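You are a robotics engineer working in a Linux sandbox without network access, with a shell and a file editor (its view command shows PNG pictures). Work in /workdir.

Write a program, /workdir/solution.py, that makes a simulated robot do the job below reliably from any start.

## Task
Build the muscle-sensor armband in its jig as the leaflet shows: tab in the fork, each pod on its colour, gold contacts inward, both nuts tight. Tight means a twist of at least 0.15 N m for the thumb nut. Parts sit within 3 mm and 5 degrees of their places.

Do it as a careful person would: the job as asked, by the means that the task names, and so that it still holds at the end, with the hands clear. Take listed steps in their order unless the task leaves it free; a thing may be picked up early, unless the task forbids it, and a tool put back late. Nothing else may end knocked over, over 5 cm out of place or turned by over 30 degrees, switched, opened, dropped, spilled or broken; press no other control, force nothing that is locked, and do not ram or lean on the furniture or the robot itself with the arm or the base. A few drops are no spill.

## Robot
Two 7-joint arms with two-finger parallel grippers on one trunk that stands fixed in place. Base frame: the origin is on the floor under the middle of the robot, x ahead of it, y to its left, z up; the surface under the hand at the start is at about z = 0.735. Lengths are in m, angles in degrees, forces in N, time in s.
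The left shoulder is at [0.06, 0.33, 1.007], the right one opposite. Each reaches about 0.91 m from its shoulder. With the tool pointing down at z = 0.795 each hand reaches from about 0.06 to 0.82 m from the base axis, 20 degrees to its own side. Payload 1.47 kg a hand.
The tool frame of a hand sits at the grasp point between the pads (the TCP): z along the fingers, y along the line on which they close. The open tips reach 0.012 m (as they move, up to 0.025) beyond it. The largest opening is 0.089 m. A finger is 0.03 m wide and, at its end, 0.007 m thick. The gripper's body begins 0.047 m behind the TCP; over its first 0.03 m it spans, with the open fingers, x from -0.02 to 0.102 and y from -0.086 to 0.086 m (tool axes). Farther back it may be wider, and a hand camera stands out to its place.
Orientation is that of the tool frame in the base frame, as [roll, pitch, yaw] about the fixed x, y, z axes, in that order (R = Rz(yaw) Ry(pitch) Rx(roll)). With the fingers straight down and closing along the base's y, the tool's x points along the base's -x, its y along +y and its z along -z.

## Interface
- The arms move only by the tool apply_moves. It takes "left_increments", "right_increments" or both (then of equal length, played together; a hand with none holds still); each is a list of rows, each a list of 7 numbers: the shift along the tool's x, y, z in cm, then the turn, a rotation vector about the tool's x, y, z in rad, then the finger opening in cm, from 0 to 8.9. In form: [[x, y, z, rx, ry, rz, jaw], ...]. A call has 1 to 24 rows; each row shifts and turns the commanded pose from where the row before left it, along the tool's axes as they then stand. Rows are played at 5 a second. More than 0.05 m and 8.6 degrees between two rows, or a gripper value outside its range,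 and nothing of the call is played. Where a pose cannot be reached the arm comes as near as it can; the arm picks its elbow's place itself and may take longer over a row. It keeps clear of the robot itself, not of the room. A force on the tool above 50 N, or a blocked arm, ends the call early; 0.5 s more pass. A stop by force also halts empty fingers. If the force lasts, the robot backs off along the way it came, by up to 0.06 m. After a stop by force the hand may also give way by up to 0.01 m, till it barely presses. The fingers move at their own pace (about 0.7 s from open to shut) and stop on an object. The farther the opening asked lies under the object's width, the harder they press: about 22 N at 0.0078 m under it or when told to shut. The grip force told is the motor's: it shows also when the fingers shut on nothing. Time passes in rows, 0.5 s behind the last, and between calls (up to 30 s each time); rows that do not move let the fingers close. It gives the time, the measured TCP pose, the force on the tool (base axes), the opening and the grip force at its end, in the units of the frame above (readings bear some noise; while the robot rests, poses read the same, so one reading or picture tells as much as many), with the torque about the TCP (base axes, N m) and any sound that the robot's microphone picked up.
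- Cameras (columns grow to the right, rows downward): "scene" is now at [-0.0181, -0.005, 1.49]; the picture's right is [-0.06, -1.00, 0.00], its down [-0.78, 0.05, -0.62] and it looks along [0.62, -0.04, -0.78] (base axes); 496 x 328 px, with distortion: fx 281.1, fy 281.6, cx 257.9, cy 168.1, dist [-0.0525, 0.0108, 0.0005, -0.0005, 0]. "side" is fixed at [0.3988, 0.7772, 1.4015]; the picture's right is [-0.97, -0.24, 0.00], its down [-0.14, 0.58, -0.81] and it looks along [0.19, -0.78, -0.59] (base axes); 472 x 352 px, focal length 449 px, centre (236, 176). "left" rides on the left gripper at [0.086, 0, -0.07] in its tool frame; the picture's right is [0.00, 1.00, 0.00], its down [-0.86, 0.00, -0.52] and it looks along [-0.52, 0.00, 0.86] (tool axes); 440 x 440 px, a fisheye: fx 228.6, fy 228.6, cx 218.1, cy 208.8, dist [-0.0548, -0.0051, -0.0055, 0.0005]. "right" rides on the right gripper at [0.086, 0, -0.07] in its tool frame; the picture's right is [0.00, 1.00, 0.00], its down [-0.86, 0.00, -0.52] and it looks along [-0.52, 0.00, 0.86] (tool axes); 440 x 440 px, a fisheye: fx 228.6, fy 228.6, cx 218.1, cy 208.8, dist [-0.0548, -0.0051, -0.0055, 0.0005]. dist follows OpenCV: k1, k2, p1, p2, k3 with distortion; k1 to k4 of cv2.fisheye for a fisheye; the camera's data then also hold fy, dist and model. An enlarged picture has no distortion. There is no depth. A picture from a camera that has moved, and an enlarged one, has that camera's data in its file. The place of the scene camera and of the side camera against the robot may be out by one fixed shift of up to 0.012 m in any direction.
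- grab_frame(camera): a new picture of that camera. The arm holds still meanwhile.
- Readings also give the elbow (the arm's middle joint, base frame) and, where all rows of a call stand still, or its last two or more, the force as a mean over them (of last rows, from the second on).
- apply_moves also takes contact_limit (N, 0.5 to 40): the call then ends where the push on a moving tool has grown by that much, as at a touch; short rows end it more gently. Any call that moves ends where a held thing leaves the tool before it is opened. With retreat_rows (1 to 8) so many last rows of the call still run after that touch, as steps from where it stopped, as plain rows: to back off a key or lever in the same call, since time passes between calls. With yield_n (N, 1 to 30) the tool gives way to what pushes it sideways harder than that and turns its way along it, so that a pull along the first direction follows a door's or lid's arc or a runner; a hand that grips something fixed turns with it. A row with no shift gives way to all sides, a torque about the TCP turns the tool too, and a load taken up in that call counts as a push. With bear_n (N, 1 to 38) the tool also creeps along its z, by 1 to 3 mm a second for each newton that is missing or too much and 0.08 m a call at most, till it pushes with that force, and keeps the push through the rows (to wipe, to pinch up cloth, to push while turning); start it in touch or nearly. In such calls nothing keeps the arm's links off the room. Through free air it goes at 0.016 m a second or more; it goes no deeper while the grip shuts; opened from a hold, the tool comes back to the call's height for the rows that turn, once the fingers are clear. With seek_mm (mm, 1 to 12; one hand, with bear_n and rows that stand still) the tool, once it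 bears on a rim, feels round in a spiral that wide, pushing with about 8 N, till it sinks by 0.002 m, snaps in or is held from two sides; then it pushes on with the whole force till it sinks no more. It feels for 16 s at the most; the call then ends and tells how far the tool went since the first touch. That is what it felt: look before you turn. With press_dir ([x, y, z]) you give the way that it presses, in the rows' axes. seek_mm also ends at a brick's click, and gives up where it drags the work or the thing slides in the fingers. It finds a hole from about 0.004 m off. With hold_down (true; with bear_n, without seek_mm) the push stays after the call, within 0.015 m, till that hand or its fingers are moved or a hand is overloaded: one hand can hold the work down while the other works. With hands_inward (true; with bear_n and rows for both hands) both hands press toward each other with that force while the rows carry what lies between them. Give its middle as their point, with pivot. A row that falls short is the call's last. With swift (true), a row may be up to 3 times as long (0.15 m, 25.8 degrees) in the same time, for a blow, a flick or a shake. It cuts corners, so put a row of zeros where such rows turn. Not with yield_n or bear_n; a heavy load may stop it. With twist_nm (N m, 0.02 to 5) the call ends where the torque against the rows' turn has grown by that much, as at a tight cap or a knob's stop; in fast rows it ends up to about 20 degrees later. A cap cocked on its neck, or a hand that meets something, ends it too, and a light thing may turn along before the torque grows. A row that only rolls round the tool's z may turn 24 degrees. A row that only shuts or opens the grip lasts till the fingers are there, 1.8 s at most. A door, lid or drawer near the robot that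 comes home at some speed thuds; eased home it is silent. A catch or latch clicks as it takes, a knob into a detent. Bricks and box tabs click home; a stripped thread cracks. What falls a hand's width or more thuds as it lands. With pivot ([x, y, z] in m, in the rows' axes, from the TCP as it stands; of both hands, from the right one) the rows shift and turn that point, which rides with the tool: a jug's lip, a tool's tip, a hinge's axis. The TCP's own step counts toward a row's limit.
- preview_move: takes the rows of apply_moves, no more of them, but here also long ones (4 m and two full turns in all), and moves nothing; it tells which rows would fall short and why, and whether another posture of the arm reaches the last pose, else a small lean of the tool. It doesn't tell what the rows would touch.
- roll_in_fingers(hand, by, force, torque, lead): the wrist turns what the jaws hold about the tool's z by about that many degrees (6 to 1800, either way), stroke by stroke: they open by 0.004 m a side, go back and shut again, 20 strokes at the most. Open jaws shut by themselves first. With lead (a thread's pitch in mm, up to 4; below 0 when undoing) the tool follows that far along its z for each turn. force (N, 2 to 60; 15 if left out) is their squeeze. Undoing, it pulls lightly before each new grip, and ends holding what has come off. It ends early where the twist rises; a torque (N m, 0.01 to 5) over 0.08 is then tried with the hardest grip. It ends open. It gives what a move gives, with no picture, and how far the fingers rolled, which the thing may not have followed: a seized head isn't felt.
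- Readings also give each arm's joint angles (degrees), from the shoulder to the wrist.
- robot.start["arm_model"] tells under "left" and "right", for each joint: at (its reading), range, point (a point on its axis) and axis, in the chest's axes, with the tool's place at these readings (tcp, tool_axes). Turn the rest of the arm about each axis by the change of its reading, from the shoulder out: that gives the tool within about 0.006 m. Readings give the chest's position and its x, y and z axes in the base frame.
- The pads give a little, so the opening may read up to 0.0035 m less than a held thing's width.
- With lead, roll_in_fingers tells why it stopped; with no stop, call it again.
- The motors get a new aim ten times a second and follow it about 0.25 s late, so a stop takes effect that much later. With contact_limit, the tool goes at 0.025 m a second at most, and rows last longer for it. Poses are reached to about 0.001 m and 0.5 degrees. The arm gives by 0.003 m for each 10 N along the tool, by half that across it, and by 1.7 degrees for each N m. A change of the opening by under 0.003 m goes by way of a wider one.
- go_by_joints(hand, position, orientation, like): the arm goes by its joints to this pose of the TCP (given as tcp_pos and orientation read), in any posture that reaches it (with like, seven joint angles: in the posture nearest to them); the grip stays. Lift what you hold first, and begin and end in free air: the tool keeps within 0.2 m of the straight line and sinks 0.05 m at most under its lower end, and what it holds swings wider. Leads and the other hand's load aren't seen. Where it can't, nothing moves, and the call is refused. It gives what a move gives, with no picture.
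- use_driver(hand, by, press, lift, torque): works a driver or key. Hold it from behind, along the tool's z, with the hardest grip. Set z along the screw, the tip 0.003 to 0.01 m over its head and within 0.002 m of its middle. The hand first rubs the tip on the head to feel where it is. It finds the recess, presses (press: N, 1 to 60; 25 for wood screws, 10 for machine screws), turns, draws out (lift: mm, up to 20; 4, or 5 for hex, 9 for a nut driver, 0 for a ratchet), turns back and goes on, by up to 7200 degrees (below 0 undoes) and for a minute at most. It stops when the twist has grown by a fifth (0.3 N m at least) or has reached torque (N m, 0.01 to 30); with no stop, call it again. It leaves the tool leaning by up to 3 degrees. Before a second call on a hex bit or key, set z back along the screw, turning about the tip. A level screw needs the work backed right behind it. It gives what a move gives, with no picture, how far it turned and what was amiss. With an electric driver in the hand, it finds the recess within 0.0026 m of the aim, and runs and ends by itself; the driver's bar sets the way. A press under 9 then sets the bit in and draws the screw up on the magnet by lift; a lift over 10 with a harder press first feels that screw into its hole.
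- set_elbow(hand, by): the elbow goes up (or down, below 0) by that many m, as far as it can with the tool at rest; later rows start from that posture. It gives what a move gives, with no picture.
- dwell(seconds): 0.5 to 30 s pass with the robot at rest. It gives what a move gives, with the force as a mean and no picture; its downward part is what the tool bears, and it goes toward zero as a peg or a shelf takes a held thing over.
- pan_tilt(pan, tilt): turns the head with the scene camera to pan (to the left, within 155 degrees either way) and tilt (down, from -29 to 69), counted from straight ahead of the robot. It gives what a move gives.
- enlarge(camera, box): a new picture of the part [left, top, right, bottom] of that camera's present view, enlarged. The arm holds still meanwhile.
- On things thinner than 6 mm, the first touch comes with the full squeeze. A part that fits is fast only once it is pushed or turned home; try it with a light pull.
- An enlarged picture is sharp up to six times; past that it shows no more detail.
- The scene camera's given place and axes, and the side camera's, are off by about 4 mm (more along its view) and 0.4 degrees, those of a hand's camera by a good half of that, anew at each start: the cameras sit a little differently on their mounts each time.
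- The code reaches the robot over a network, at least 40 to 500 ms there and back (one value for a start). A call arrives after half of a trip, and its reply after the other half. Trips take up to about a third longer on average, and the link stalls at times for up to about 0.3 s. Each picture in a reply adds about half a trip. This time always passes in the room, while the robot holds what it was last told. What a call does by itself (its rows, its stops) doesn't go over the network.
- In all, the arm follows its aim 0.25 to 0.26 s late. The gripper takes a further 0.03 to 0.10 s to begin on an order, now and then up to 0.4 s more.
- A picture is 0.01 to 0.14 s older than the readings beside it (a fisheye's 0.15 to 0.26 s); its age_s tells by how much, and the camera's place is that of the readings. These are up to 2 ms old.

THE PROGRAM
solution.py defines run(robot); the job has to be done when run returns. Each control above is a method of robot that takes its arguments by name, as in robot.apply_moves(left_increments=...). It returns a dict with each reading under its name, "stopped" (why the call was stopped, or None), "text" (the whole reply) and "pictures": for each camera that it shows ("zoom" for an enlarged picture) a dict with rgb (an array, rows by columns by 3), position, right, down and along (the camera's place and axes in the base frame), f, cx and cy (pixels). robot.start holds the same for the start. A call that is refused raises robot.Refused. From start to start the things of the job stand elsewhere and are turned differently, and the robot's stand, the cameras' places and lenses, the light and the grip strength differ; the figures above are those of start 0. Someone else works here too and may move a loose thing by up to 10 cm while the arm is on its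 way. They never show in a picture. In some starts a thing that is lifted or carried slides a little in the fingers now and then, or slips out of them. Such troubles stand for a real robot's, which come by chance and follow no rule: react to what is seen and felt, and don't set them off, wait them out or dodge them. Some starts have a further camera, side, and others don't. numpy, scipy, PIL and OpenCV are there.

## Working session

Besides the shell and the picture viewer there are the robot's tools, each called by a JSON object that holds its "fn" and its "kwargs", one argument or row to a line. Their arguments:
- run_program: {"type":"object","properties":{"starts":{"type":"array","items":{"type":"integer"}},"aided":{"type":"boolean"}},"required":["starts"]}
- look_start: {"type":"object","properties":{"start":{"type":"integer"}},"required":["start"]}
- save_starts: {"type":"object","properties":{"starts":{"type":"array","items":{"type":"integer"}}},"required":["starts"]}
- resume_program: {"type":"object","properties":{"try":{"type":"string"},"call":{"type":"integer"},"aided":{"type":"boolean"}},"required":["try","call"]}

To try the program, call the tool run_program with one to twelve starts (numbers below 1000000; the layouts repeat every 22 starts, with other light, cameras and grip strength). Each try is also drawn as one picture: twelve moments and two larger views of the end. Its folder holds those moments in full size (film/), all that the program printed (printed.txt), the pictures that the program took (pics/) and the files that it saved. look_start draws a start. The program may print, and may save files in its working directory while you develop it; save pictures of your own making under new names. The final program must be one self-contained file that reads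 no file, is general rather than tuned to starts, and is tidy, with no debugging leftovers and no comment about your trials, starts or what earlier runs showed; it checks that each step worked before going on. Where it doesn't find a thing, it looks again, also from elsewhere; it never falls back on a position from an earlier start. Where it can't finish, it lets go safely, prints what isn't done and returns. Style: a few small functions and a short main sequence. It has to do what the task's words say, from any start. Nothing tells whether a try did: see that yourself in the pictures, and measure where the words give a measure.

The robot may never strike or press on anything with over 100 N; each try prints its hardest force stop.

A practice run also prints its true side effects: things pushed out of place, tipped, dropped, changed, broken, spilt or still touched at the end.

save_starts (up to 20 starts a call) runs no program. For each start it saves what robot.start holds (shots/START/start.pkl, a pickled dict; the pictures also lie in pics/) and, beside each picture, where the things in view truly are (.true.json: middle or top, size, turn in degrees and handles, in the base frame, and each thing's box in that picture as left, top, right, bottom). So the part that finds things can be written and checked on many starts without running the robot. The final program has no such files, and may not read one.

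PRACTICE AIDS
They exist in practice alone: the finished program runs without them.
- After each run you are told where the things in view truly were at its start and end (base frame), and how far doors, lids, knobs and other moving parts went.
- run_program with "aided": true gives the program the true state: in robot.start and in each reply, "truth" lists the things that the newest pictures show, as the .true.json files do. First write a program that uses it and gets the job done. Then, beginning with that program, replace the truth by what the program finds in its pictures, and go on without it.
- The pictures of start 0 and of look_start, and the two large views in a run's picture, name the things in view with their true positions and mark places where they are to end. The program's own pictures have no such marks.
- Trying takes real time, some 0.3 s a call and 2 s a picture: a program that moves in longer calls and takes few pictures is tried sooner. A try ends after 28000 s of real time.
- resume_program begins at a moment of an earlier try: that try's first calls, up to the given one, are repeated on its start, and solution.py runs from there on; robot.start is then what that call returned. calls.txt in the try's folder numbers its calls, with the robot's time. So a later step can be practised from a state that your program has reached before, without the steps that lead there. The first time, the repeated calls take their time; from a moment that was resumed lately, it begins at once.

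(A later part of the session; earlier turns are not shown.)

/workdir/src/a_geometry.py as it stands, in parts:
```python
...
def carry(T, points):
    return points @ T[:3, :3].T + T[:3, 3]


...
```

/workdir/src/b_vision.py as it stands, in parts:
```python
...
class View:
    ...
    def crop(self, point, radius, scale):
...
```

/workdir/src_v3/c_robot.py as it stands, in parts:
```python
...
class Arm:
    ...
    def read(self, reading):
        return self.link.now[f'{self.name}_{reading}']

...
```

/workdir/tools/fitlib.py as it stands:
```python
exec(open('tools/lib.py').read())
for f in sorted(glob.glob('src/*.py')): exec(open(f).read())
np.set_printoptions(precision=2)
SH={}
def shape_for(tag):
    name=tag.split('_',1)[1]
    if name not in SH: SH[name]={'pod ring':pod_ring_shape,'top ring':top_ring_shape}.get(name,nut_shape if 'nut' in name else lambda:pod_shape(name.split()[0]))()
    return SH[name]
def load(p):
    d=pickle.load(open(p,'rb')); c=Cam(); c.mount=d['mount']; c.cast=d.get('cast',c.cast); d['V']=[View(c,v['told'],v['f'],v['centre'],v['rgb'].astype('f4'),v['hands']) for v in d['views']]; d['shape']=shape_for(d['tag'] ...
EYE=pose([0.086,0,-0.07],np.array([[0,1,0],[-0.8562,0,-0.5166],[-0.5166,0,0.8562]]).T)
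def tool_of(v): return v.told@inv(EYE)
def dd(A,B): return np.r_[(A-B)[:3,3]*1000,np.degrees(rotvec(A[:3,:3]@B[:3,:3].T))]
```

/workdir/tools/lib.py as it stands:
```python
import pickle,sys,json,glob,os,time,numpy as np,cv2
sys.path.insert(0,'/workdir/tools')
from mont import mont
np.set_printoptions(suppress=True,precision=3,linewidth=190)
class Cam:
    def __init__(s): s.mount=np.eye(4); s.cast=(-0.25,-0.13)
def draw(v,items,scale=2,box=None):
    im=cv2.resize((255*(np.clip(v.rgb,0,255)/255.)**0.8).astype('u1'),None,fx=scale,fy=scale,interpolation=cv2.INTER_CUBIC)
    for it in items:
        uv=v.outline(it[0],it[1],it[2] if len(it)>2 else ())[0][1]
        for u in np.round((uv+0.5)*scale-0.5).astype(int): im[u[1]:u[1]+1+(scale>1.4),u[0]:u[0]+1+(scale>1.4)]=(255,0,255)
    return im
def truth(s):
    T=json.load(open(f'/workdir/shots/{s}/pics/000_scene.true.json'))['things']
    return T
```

View /workdir/v/a.jpg

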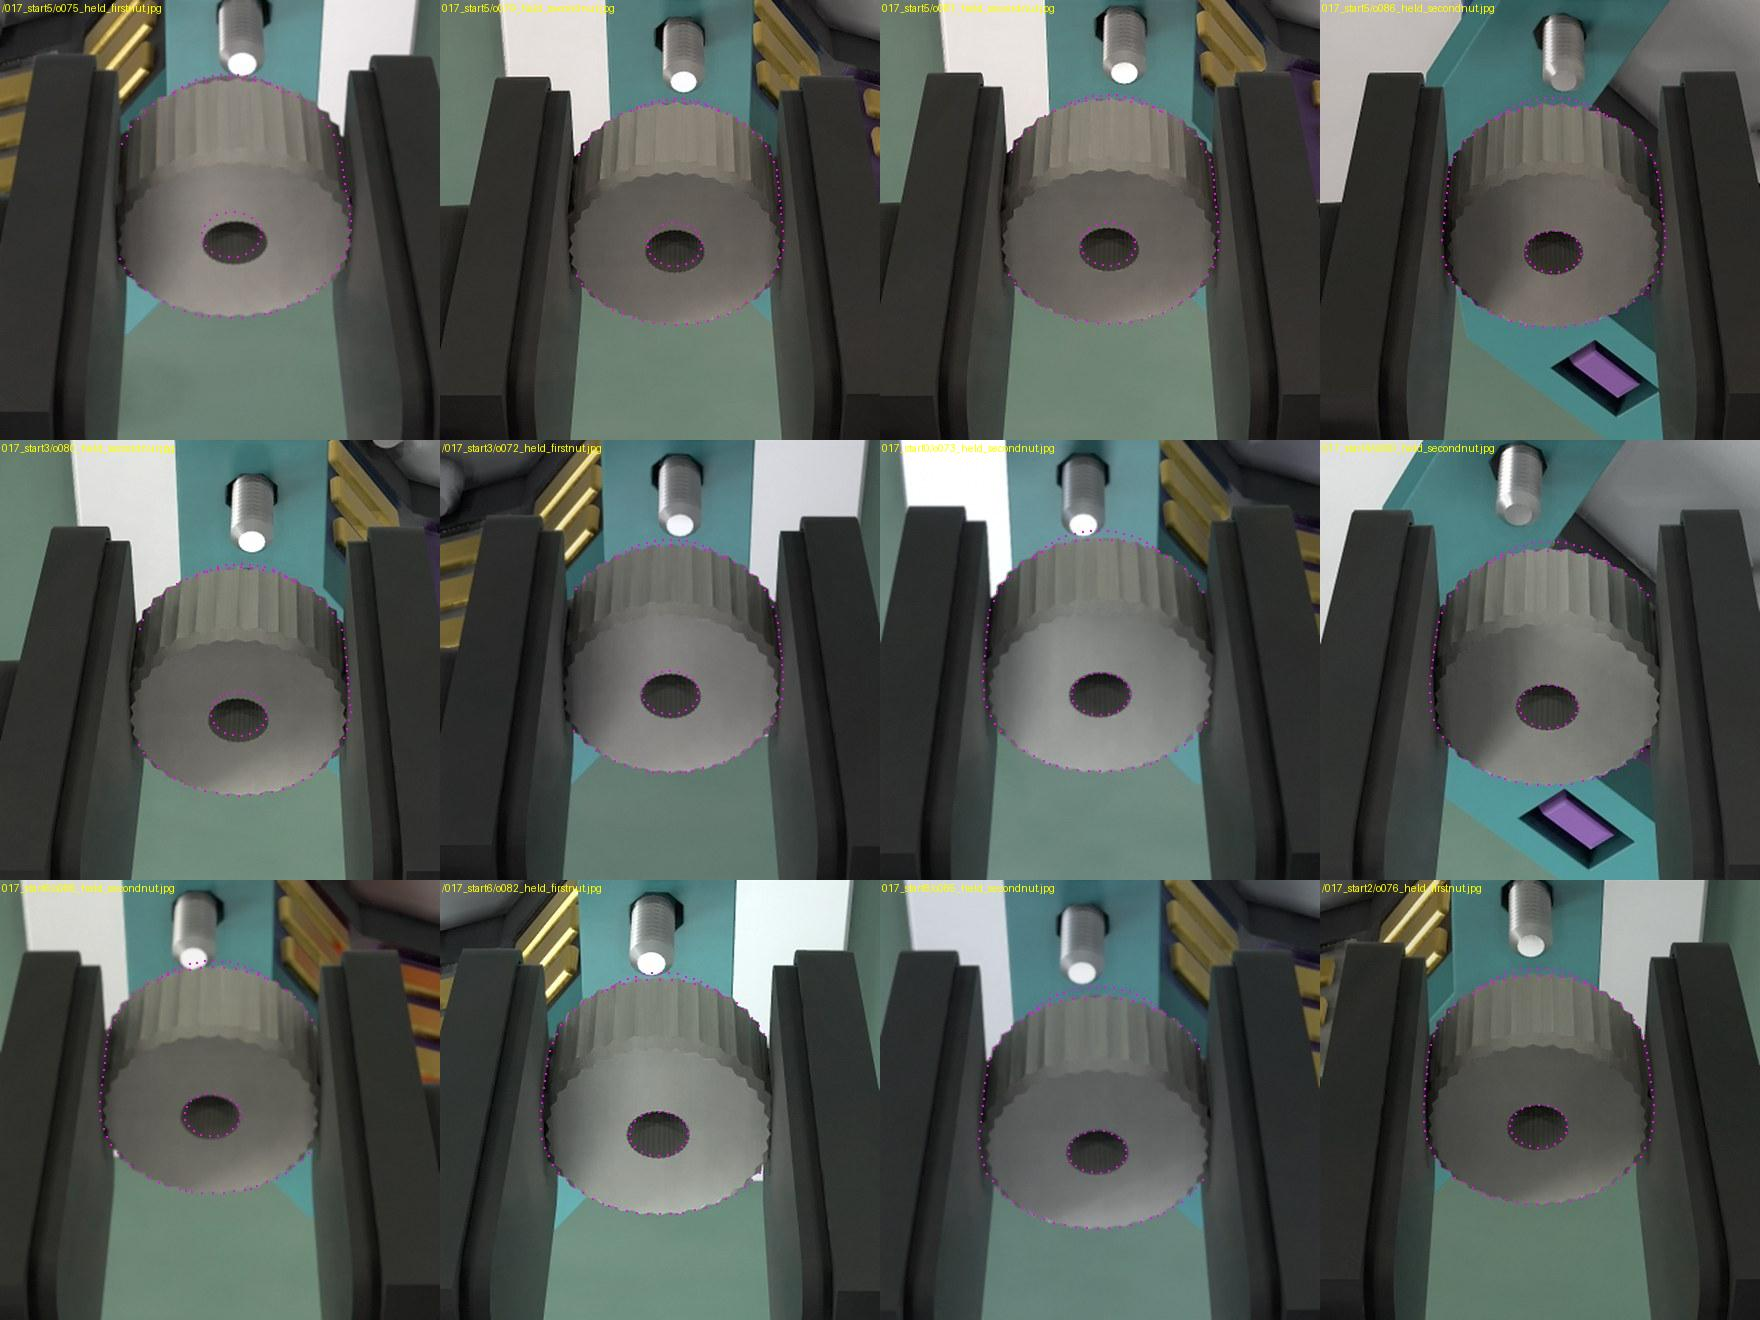

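```bash
cd /workdir && cat tools/raw.py; cat > tools/t32.py <<'EOF'
exec(open('tools/fitlib.py').read())
ims=[]
for p in sys.argv[1:]:
    d=load(p)
    for v in d['V']:
        c=v.crop(carry(d['T'],d['shape'].middle),0.017,1e9); im=np.clip(c.rgb,0,255); im=(255*(im/np.percentile(im,97)).clip(0,1)**0.8).astype('u1')
        ims.append(cv2.resize(im,(600,600),interpolation=cv2.INTER_CUBIC))
while len(ims)%3: ims.append(0*ims[0])
cv2.imwrite('v/a.jpg',np.vstack([np.hstack(ims[k:k+3]) for k in range(0,len(ims),3)])[...,::-1])
EOF
python3 tools/t32.py runs/017_start5/o075.pkl runs/017_start3/o080.pkl runs/017_start0/o073.pkl runs/017_start6/o083.pkl runs/017_start8/o080.pkl runs/017_start2/o071.pkl; grep -h "inspect.*nut" runs/017*/log.txt | awk '{print $1,$6}' | head -0; grep -h "plan.*nut" runs/017*/log.txt | grep -v "tilt [0-4]\.[0-9])')" | cut -c1-170
```

```text
exec(open('tools/fitlib.py').read())
ims=[]
for p in sys.argv[4:]:
    d=load(p)
    for v in d['V']: ims.append(draw(v,[],1))
mont(ims,sys.argv[1],int(sys.argv[2]),float(sys.argv[3]),False)
1361.7   plan first nut ('right', '(-13.6 0.0 29.2|yaw -0.0 tilt 15.0)', 0.0218, '(801.4 -260.7 764.2|yaw 0.8 tilt 15.0)') real 3.2
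1377.3   plan first nut ('right', '(1.9 -0.0 33.3|yaw -0.0 tilt 15.0)', 0.0218, '(815.2 -260.6 768.5|yaw 0.0 tilt 14.8)') real 3.0
1250.1   plan first nut ('right', '(0.0 0.0 29.0|yaw -30.0 tilt 0.0)', 0.0218, '(666.7 -146.2 763.3|yaw 11.6 tilt 5.7)') real 6.5
1320.2   plan first nut ('right', '(-13.6 0.0 29.2|yaw -0.0 tilt 15.0)', 0.0218, '(811.8 -274.6 764.2|yaw -0.8 tilt 15.0)') real 3.9
1338.7   plan first nut ('right', '(1.9 -0.0 33.3|yaw -0.0 tilt 15.0)', 0.0218, '(825.7 -275.6 768.4|yaw -2.4 tilt 15.1)') real 3.7
```

View /workdir/v/a.jpg

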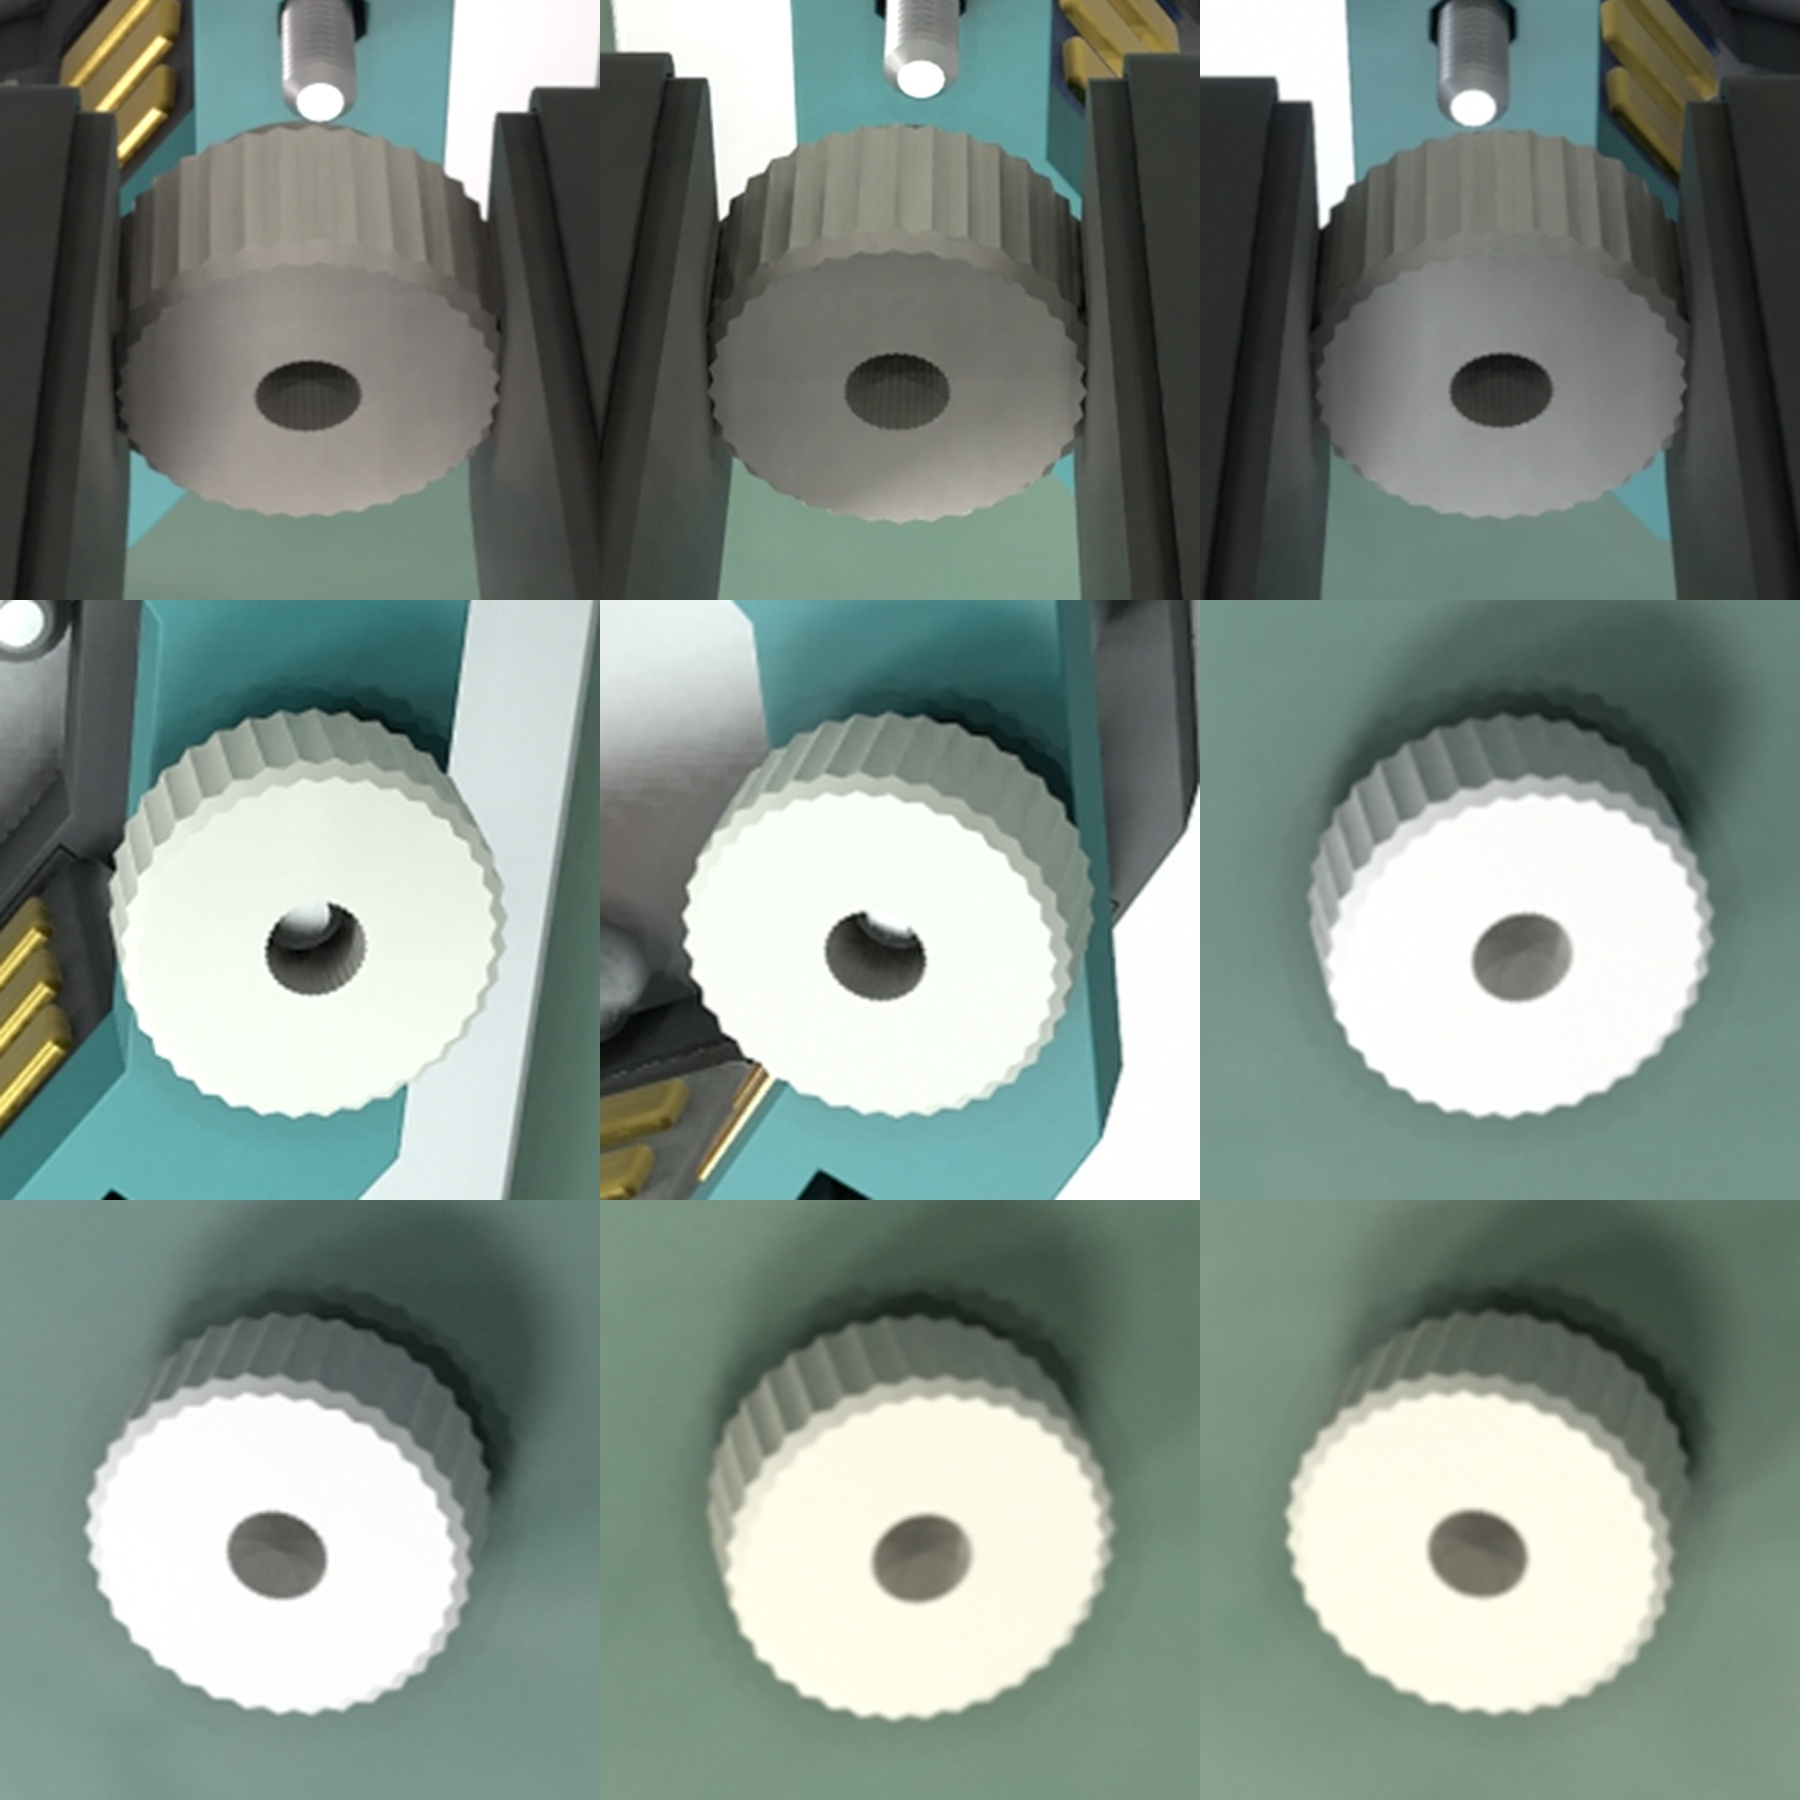

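```bash
cd /workdir && ls && cat build.sh && wc -l src/*.py && cat src/a_geometry.py
```

```text
__pycache__
build.sh
dev
pics
runs
shots
solution.py
src
src_v2
src_v3
start0
tools
v
#!/bin/bash
# build.sh [dev [extra.py]]
cd /workdir; cat src/*.py > solution.py
if [ "$1" = dev ]; then cat dev/hook.py >> solution.py; [ -n "$2" ] && cat $2 >> solution.py; fi
python3 -m pyflakes solution.py 2>/dev/null | grep -v "redefinition of unused '_'"; python3 -m py_compile solution.py; wc -l solution.py
  257 src/a_geometry.py
  295 src/b_vision.py
  208 src/c_robot.py
  332 src/d_cell.py
  309 src/e_task.py
 1401 total
"""Builds the muscle-sensor armband in its jig.

The parts are found by fitting their shapes to camera pictures. Each is then picked, measured in
the fingers, set in its place and looked at again. Poses are 4 x 4 matrices in the base frame.
"""
import itertools
from collections import namedtuple
from contextlib import suppress

import cv2
import numpy as np
from numpy.lib.stride_tricks import sliding_window_view
from scipy.linalg import block_diag
from scipy.spatial import cKDTree
from scipy.spatial.transform import Rotation

X, Y, Z = np.eye(3)
DOWN = np.diag([-1.0, 1, -1])
TABLE = 0.735
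PLATE = 0.008
# The pods in the leaflet's order, each with the angle of its slot in the ring.
SLOTS = dict(green=144, yellow=108, orange=72, red=36, black=324, white=288, purple=252, blue=216)
PITCH_CIRCLE = 53
# A tint is log(red / green), log(blue / green) and log(brightness). Those of the COLOURS are given
# less the table's, in shade and in sheen.
TABLE_TINT = -0.25, -0.13
COLOURS = dict(
    table=[(0, 0, -0.4), (0.03, 0, 0.15)], green=[(-0.45, -0.45, -0.35), (-0.17, -0.27, 0.15)],
    yellow=[(0.42, -1.15, 0.1), (0.38, -0.6, 0.55)], orange=[(0.85, -0.82, -0.05), (0.68, -0.38, 0.4)],
    red=[(1.25, -0.03, -0.3), (0.93, 0.05, 0.15)], black=[(0.21, 0.11, -1.1), (0.25, 0.12, -0.45)],
    white=[(0.27, 0.07, 0.35), (0.28, 0.08, 0.85)], purple=[(0.62, 0.78, -0.2), (0.52, 0.58, 0.25)],
    blue=[(-0.3, 0.6, -0.25), (-0.08, 0.48, 0.15)], teal=[(-0.6, 0.14, -0.6), (-0.45, 0.13, 0.15)],
    gold=[(0.35, -0.35, -0.45), (0.42, -0.45, 0.1)], steel=[(0.27, 0.11, 0.05), (0.27, 0.11, 0.45)],
    slate=[(0.22, 0.12, -0.6), (0.26, 0.14, 0.07)])


# ---------------------------------------------------------------- poses

def unit(v):
    return v / (np.linalg.norm(v, axis=-1, keepdims=True) + 1e-12)


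def turn(vector):
    return cv2.Rodrigues(np.asarray(vector, float))[0]


def about(axis, degrees):
    return turn(axis * np.radians(degrees))


def rotvec(R):
    return Rotation.from_matrix(R).as_rotvec()


def angle(a, b):
    return np.degrees(np.arccos(np.clip(unit(a) @ unit(b), -1, 1)))


def pose(p=(0, 0, 0), R=np.eye(3)):
    T = np.eye(4)
    T[:3, :3], T[:3, 3] = R, p
    return T


def carry(T, points):
    return points @ T[:3, :3].T + T[:3, 3]


def raised(T, height):
    return pose(height * Z) @ T


def turned(T, R, pivot):
    return pose(pivot - R @ pivot, R) @ T


inv = np.linalg.inv


# ---------------------------------------------------------------- shapes (given in mm, kept in m)

def rect(width, depth, z, x=0, y=0, radius=0):
    corners = np.array([[1, -1, 0], [1, 1, 0], [-1, 1, 0], [-1, -1, 0]])
    points = corners * [width / 2 - radius, depth / 2 - radius, 0] + [x, y, z]
    if radius:
        a = np.radians(np.arange(16) // 4 * 90 + np.arange(16) % 4 * 30 - 90)
        points = np.repeat(points, 4, 0) + radius * np.c_[np.cos(a), np.sin(a), 0 * a]
    return points


def disc(radius, z, x=0, y=0, sides=20):
    a = (np.arange(sides) + 0.5) * 2 * np.pi / sides
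    return np.c_[x + radius * np.cos(a), y + radius * np.sin(a), z + 0 * a]


def hidden(points, eye, solids):
    """Which points one of the convex solids (rows of plane normal and offset) hides from the eye."""
    out = np.zeros(len(points), bool)
    for planes in solids:
        a = points @ planes[:, :3].T - planes[:, 3] + 1e-4
        b = eye @ planes[:, :3].T - planes[:, 3] + 1e-4
        t = a / np.where(a == b, -1e-12, a - b)
        out |= np.where(a > b, t, 0).max(1) < np.where(a > b, 1, t).min(1)
    return out


def placed(solids, T):
    return [np.c_[s[:, :3] @ T[:3, :3].T, s[:, 3] + s[:, :3] @ T[:3, :3].T @ T[:3, 3]] for s in solids]


class Shape:
    """Points along a thing's edges, coloured spots on its faces, the solids that it fills, and the
    half turns after which it looks nearly the same."""

    def __init__(self, colour, pitch=1.5):
        self.colour, self.pitch = colour, pitch
        self.edges, self.spots, self.solids, self.flips = [], [], [], []

    def edge(self, a, b, normal, other, scale=0):
        """An edge between two faces. Inside the outline a blunt one shows only above some scale (px / m)."""
        n, scale = max(1, round(np.linalg.norm(b - a) / self.pitch)), scale if normal @ other > 0.6 else 0
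        for t in (np.arange(n) + 0.5) / n:
            self.edges.append(np.r_[(a + t * (b - a)) / 1000, (b - a) / n / 1000, normal, other, scale])

    def paint(self, quad, colour, normal=Z):
        a, b, c, d = quad
        m, n = (round(np.linalg.norm(side) / self.pitch / 2.5 + 0.2) for side in (b - a, d - a))
        for s, t in itertools.product((np.arange(m) + 0.5) / max(m, 1), (np.arange(n) + 0.5) / max(n, 1)):
            p = (1 - t) * (a + s * (b - a)) + t * (d + s * (c - d))
            self.spots.append(np.r_[p / 1000, normal, list(COLOURS).index(colour)])

    def mark(self, outline, colour=None, normal=Z):
        for a, b in zip(outline, np.roll(outline, -1, 0)):
            self.edge(a, b, normal, normal)
        if colour:
            self.paint(outline, colour)

    def loft(self, levels, colour=None, edges=True, solid=True, scale=np.inf):
        """A body through outlines at rising heights; clockwise outlines make a hole."""
        V = np.array(levels, float)
        W = np.roll(V, -1, 1)
        N = unit(np.cross(W[:-1] - V[:-1] + W[1:] - V[1:], V[1:] - V[:-1]))
        M = np.concatenate([0 * N[:1] - Z, N, 0 * N[:1] + Z])
        for i, k in np.ndindex(V.shape[:2]) if edges else ():
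            self.edge(V[i, k], W[i, k], M[i, k], M[i + 1, k], scale)
            if i < len(N):
                self.edge(V[i, k], V[i + 1, k], N[i, k - 1], N[i, k], scale)
        for i, k in np.ndindex(N.shape[:2]) if colour else ():
            self.paint([V[i, k], W[i, k], W[i + 1, k], V[i + 1, k]], colour, N[i, k])
        if solid:
            normals = np.r_[N.reshape(-1, 3), [-Z, Z]]
            anchors = np.r_[V[:-1].reshape(-1, 3), V[[0, -1], 0]] / 1000
            self.solids.append(np.c_[normals, (normals * anchors).sum(1)])

    def finish(self):
        self.edges, self.spots = np.array(self.edges), np.array(self.spots)
        self.cloud = np.r_[self.edges[:, :3], self.spots[:, :3]]
        self.middle = np.array([0, 0, self.cloud[:, 2].max() / 2])
        self.radius = np.linalg.norm(self.cloud - self.middle, axis=1).max()
        return self

    def seen(self, eye, scale):
        """The edge points and the spots that show from the eye; edges inside the outline count less."""
        E, S = self.edges, self.spots
        a, b = (((eye - E[:, :3]) * E[:, k:k + 3]).sum(1) > 0 for k in (6, 9))
        E = E[(a != b) | (a & b & (E[:, 12] < scale))]
        E[hidden(E[:, :3], self.middle + 9 * (self.middle - eye), self.solids), 3:6] *= 0.45
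        S = S[(unit(eye - S[:, :3]) * S[:, 3:6]).sum(1) > 0.2]
        return [rows[~hidden(rows[:, :3], eye, self.solids)] for rows in (E, S)]


def pod_shape(colour):
    """A sensor pod on its foot tenon, which has the shorter chamfer; the gold contacts face -y."""
    s, r = Shape(colour), 2.05
    rounding = [(r * np.sin(a) + 0.01, r - r * np.cos(a)) for a in np.radians([0, 30, 60, 90])]
    levels = [(c, 9.3 + h) for c, h in rounding] + [(c, 45.3 - h) for c, h in rounding[::-1]]
    s.loft([rect(26 - 2 * (r - c), 15 - 2 * (r - c), z, radius=c) for c, z in levels], colour, solid=False)
    s.loft([rect(24.8, 13.8, z) for z in (9.9, 44.7)], edges=False)
    s.loft([rect(10.6, 3.8, 0), rect(14, 8, 3), rect(14, 8, 9.3)], scale=2500)
    s.loft([rect(14, 8, 45.3), rect(14, 8, 49.2), rect(10.2, 4.6, 54)], scale=2500)
    for end in (-1, 1):
        s.paint(rect(22, 11, 27.3 + 18 * end), colour, end * Z)
        s.loft([rect(14.2, 8.2, z + 20.5 * end) for z in (24.8, 29.8)], colour, edges=False, solid=False)
    for z in (17.3, 27.2, 37.1):
        s.loft([rect(17.5, 2.5, z + h, y=-7.75) for h in (-2.8, 2.8)], 'gold')
    s.flips = [turned(np.eye(4), about(axis, 180), 0.0273 * Z) for axis in (Y, Z, X)]
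    return s.finish()


def band_shape(colour):
    """The ten-sided band that both rings are made of."""
    s = Shape(colour, 2)
    outer, inner = ([disc(r / np.cos(np.pi / 10), z, sides=10) for z in (0, 10)] for r in (62, 44))
    s.loft(outer, solid=False)
    s.loft([level[::-1] for level in inner], colour, solid=False)
    for k in range(10):
        s.loft([[o[k - 1], o[k], i[k], i[k - 1]] for o, i in zip(outer, inner)], edges=False)
        s.paint(rect(16, 6, 10, x=56) @ about(Z, 36 * k + 18).T, colour)
    for a in SLOTS.values():
        s.mark(rect(8.5, 14.6, 10, x=PITCH_CIRCLE) @ about(Z, a).T)
    return s


def pod_ring_shape():
    """The pod ring with its studs along x and its tab toward -y."""
    s = band_shape('slate')
    for (colour, a), x in itertools.product(SLOTS.items(), (46.15, 59.35)):
        s.mark(rect(4.1, 24, 10.2, x=x) @ about(Z, a).T, colour)
    s.loft([rect(16, 17, z, y=-72.5) for z in (0, 10)])
    for x in (-PITCH_CIRCLE, PITCH_CIRCLE):
        s.loft([disc(5, z, x, sides=12) for z in (10, 46.5)])
        s.loft([disc(r, z, x, sides=10) for r, z in ((2.45, 46.5), (2.45, 64.5), (1.45, 65.5))])
    return s.finish()


def top_ring_shape():
    s = band_shape('teal')
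    for x in (-PITCH_CIRCLE, PITCH_CIRCLE):
        s.mark(disc(3.1, 10, x, sides=12))
    return s.finish()


def nut_shape():
    s = Shape('white', 1)
    s.loft([disc(8, 0), disc(8, 5)])
    s.loft([disc(10.9, 5), disc(10.9, 13.4), disc(10.3, 14)], 'white')
    s.mark(disc(2.7, 14))
    s.mark(disc(2.7, 0), normal=-Z)
    for a in range(0, 360, 60):
        s.paint(rect(4, 4, 14, x=7) @ about(Z, a).T, 'white')
        s.paint(rect(4, 4, 0, x=5.5) @ about(Z, a).T, 'white', -Z)
    s.flips = [turned(np.eye(4), about(Y, 180), 0.007 * Z)]
    return s.finish()


def jig_shape():
    """The jig's plate with its pins, its fork toward -y and its label, and the two racks beside it."""
    s = Shape('steel', 3)
    s.loft([rect(169, 179.2, z, y=-10) for z in (0, 8)])
    s.paint(rect(160, 160, 8, y=-4), 'steel')
    s.mark(rect(76, 10, 8.2, y=-91.2), 'white')
    for a in range(0, 360, 72):
        x, y, _ = about(Z, a) @ X * 39.6
        s.loft([disc(4, 8, x, y, 12), disc(4, 15.1, x, y, 12), disc(1.85, 18, x, y, 12)])
    for side in (-1, 1):
        s.loft([rect(7.75 - c, 11.7 - c, z, 12.35 * side, -73.5) for c, z in ((0, 8), (0, 14.9), (2.4, 18.3))])
        s.loft([rect(219, 44.2, z, 225 * side, 85) for z in (0, 8)])
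        s.loft([rect(179.5, 22, z, 225 * side, 85) for z in (8, 18.3)])
        s.paint(rect(176, 20, 18.3, 225 * side, 85), 'white')
    return s.finish()


def leaflet_shape():
    """The leaflet's board, leaning back toward +y from its foot."""
    s = Shape('white', 4)
    s.loft([rect(418, 4, 0, y=2), rect(418, 4, 265, y=145)], 'white')
    return s.finish()
```

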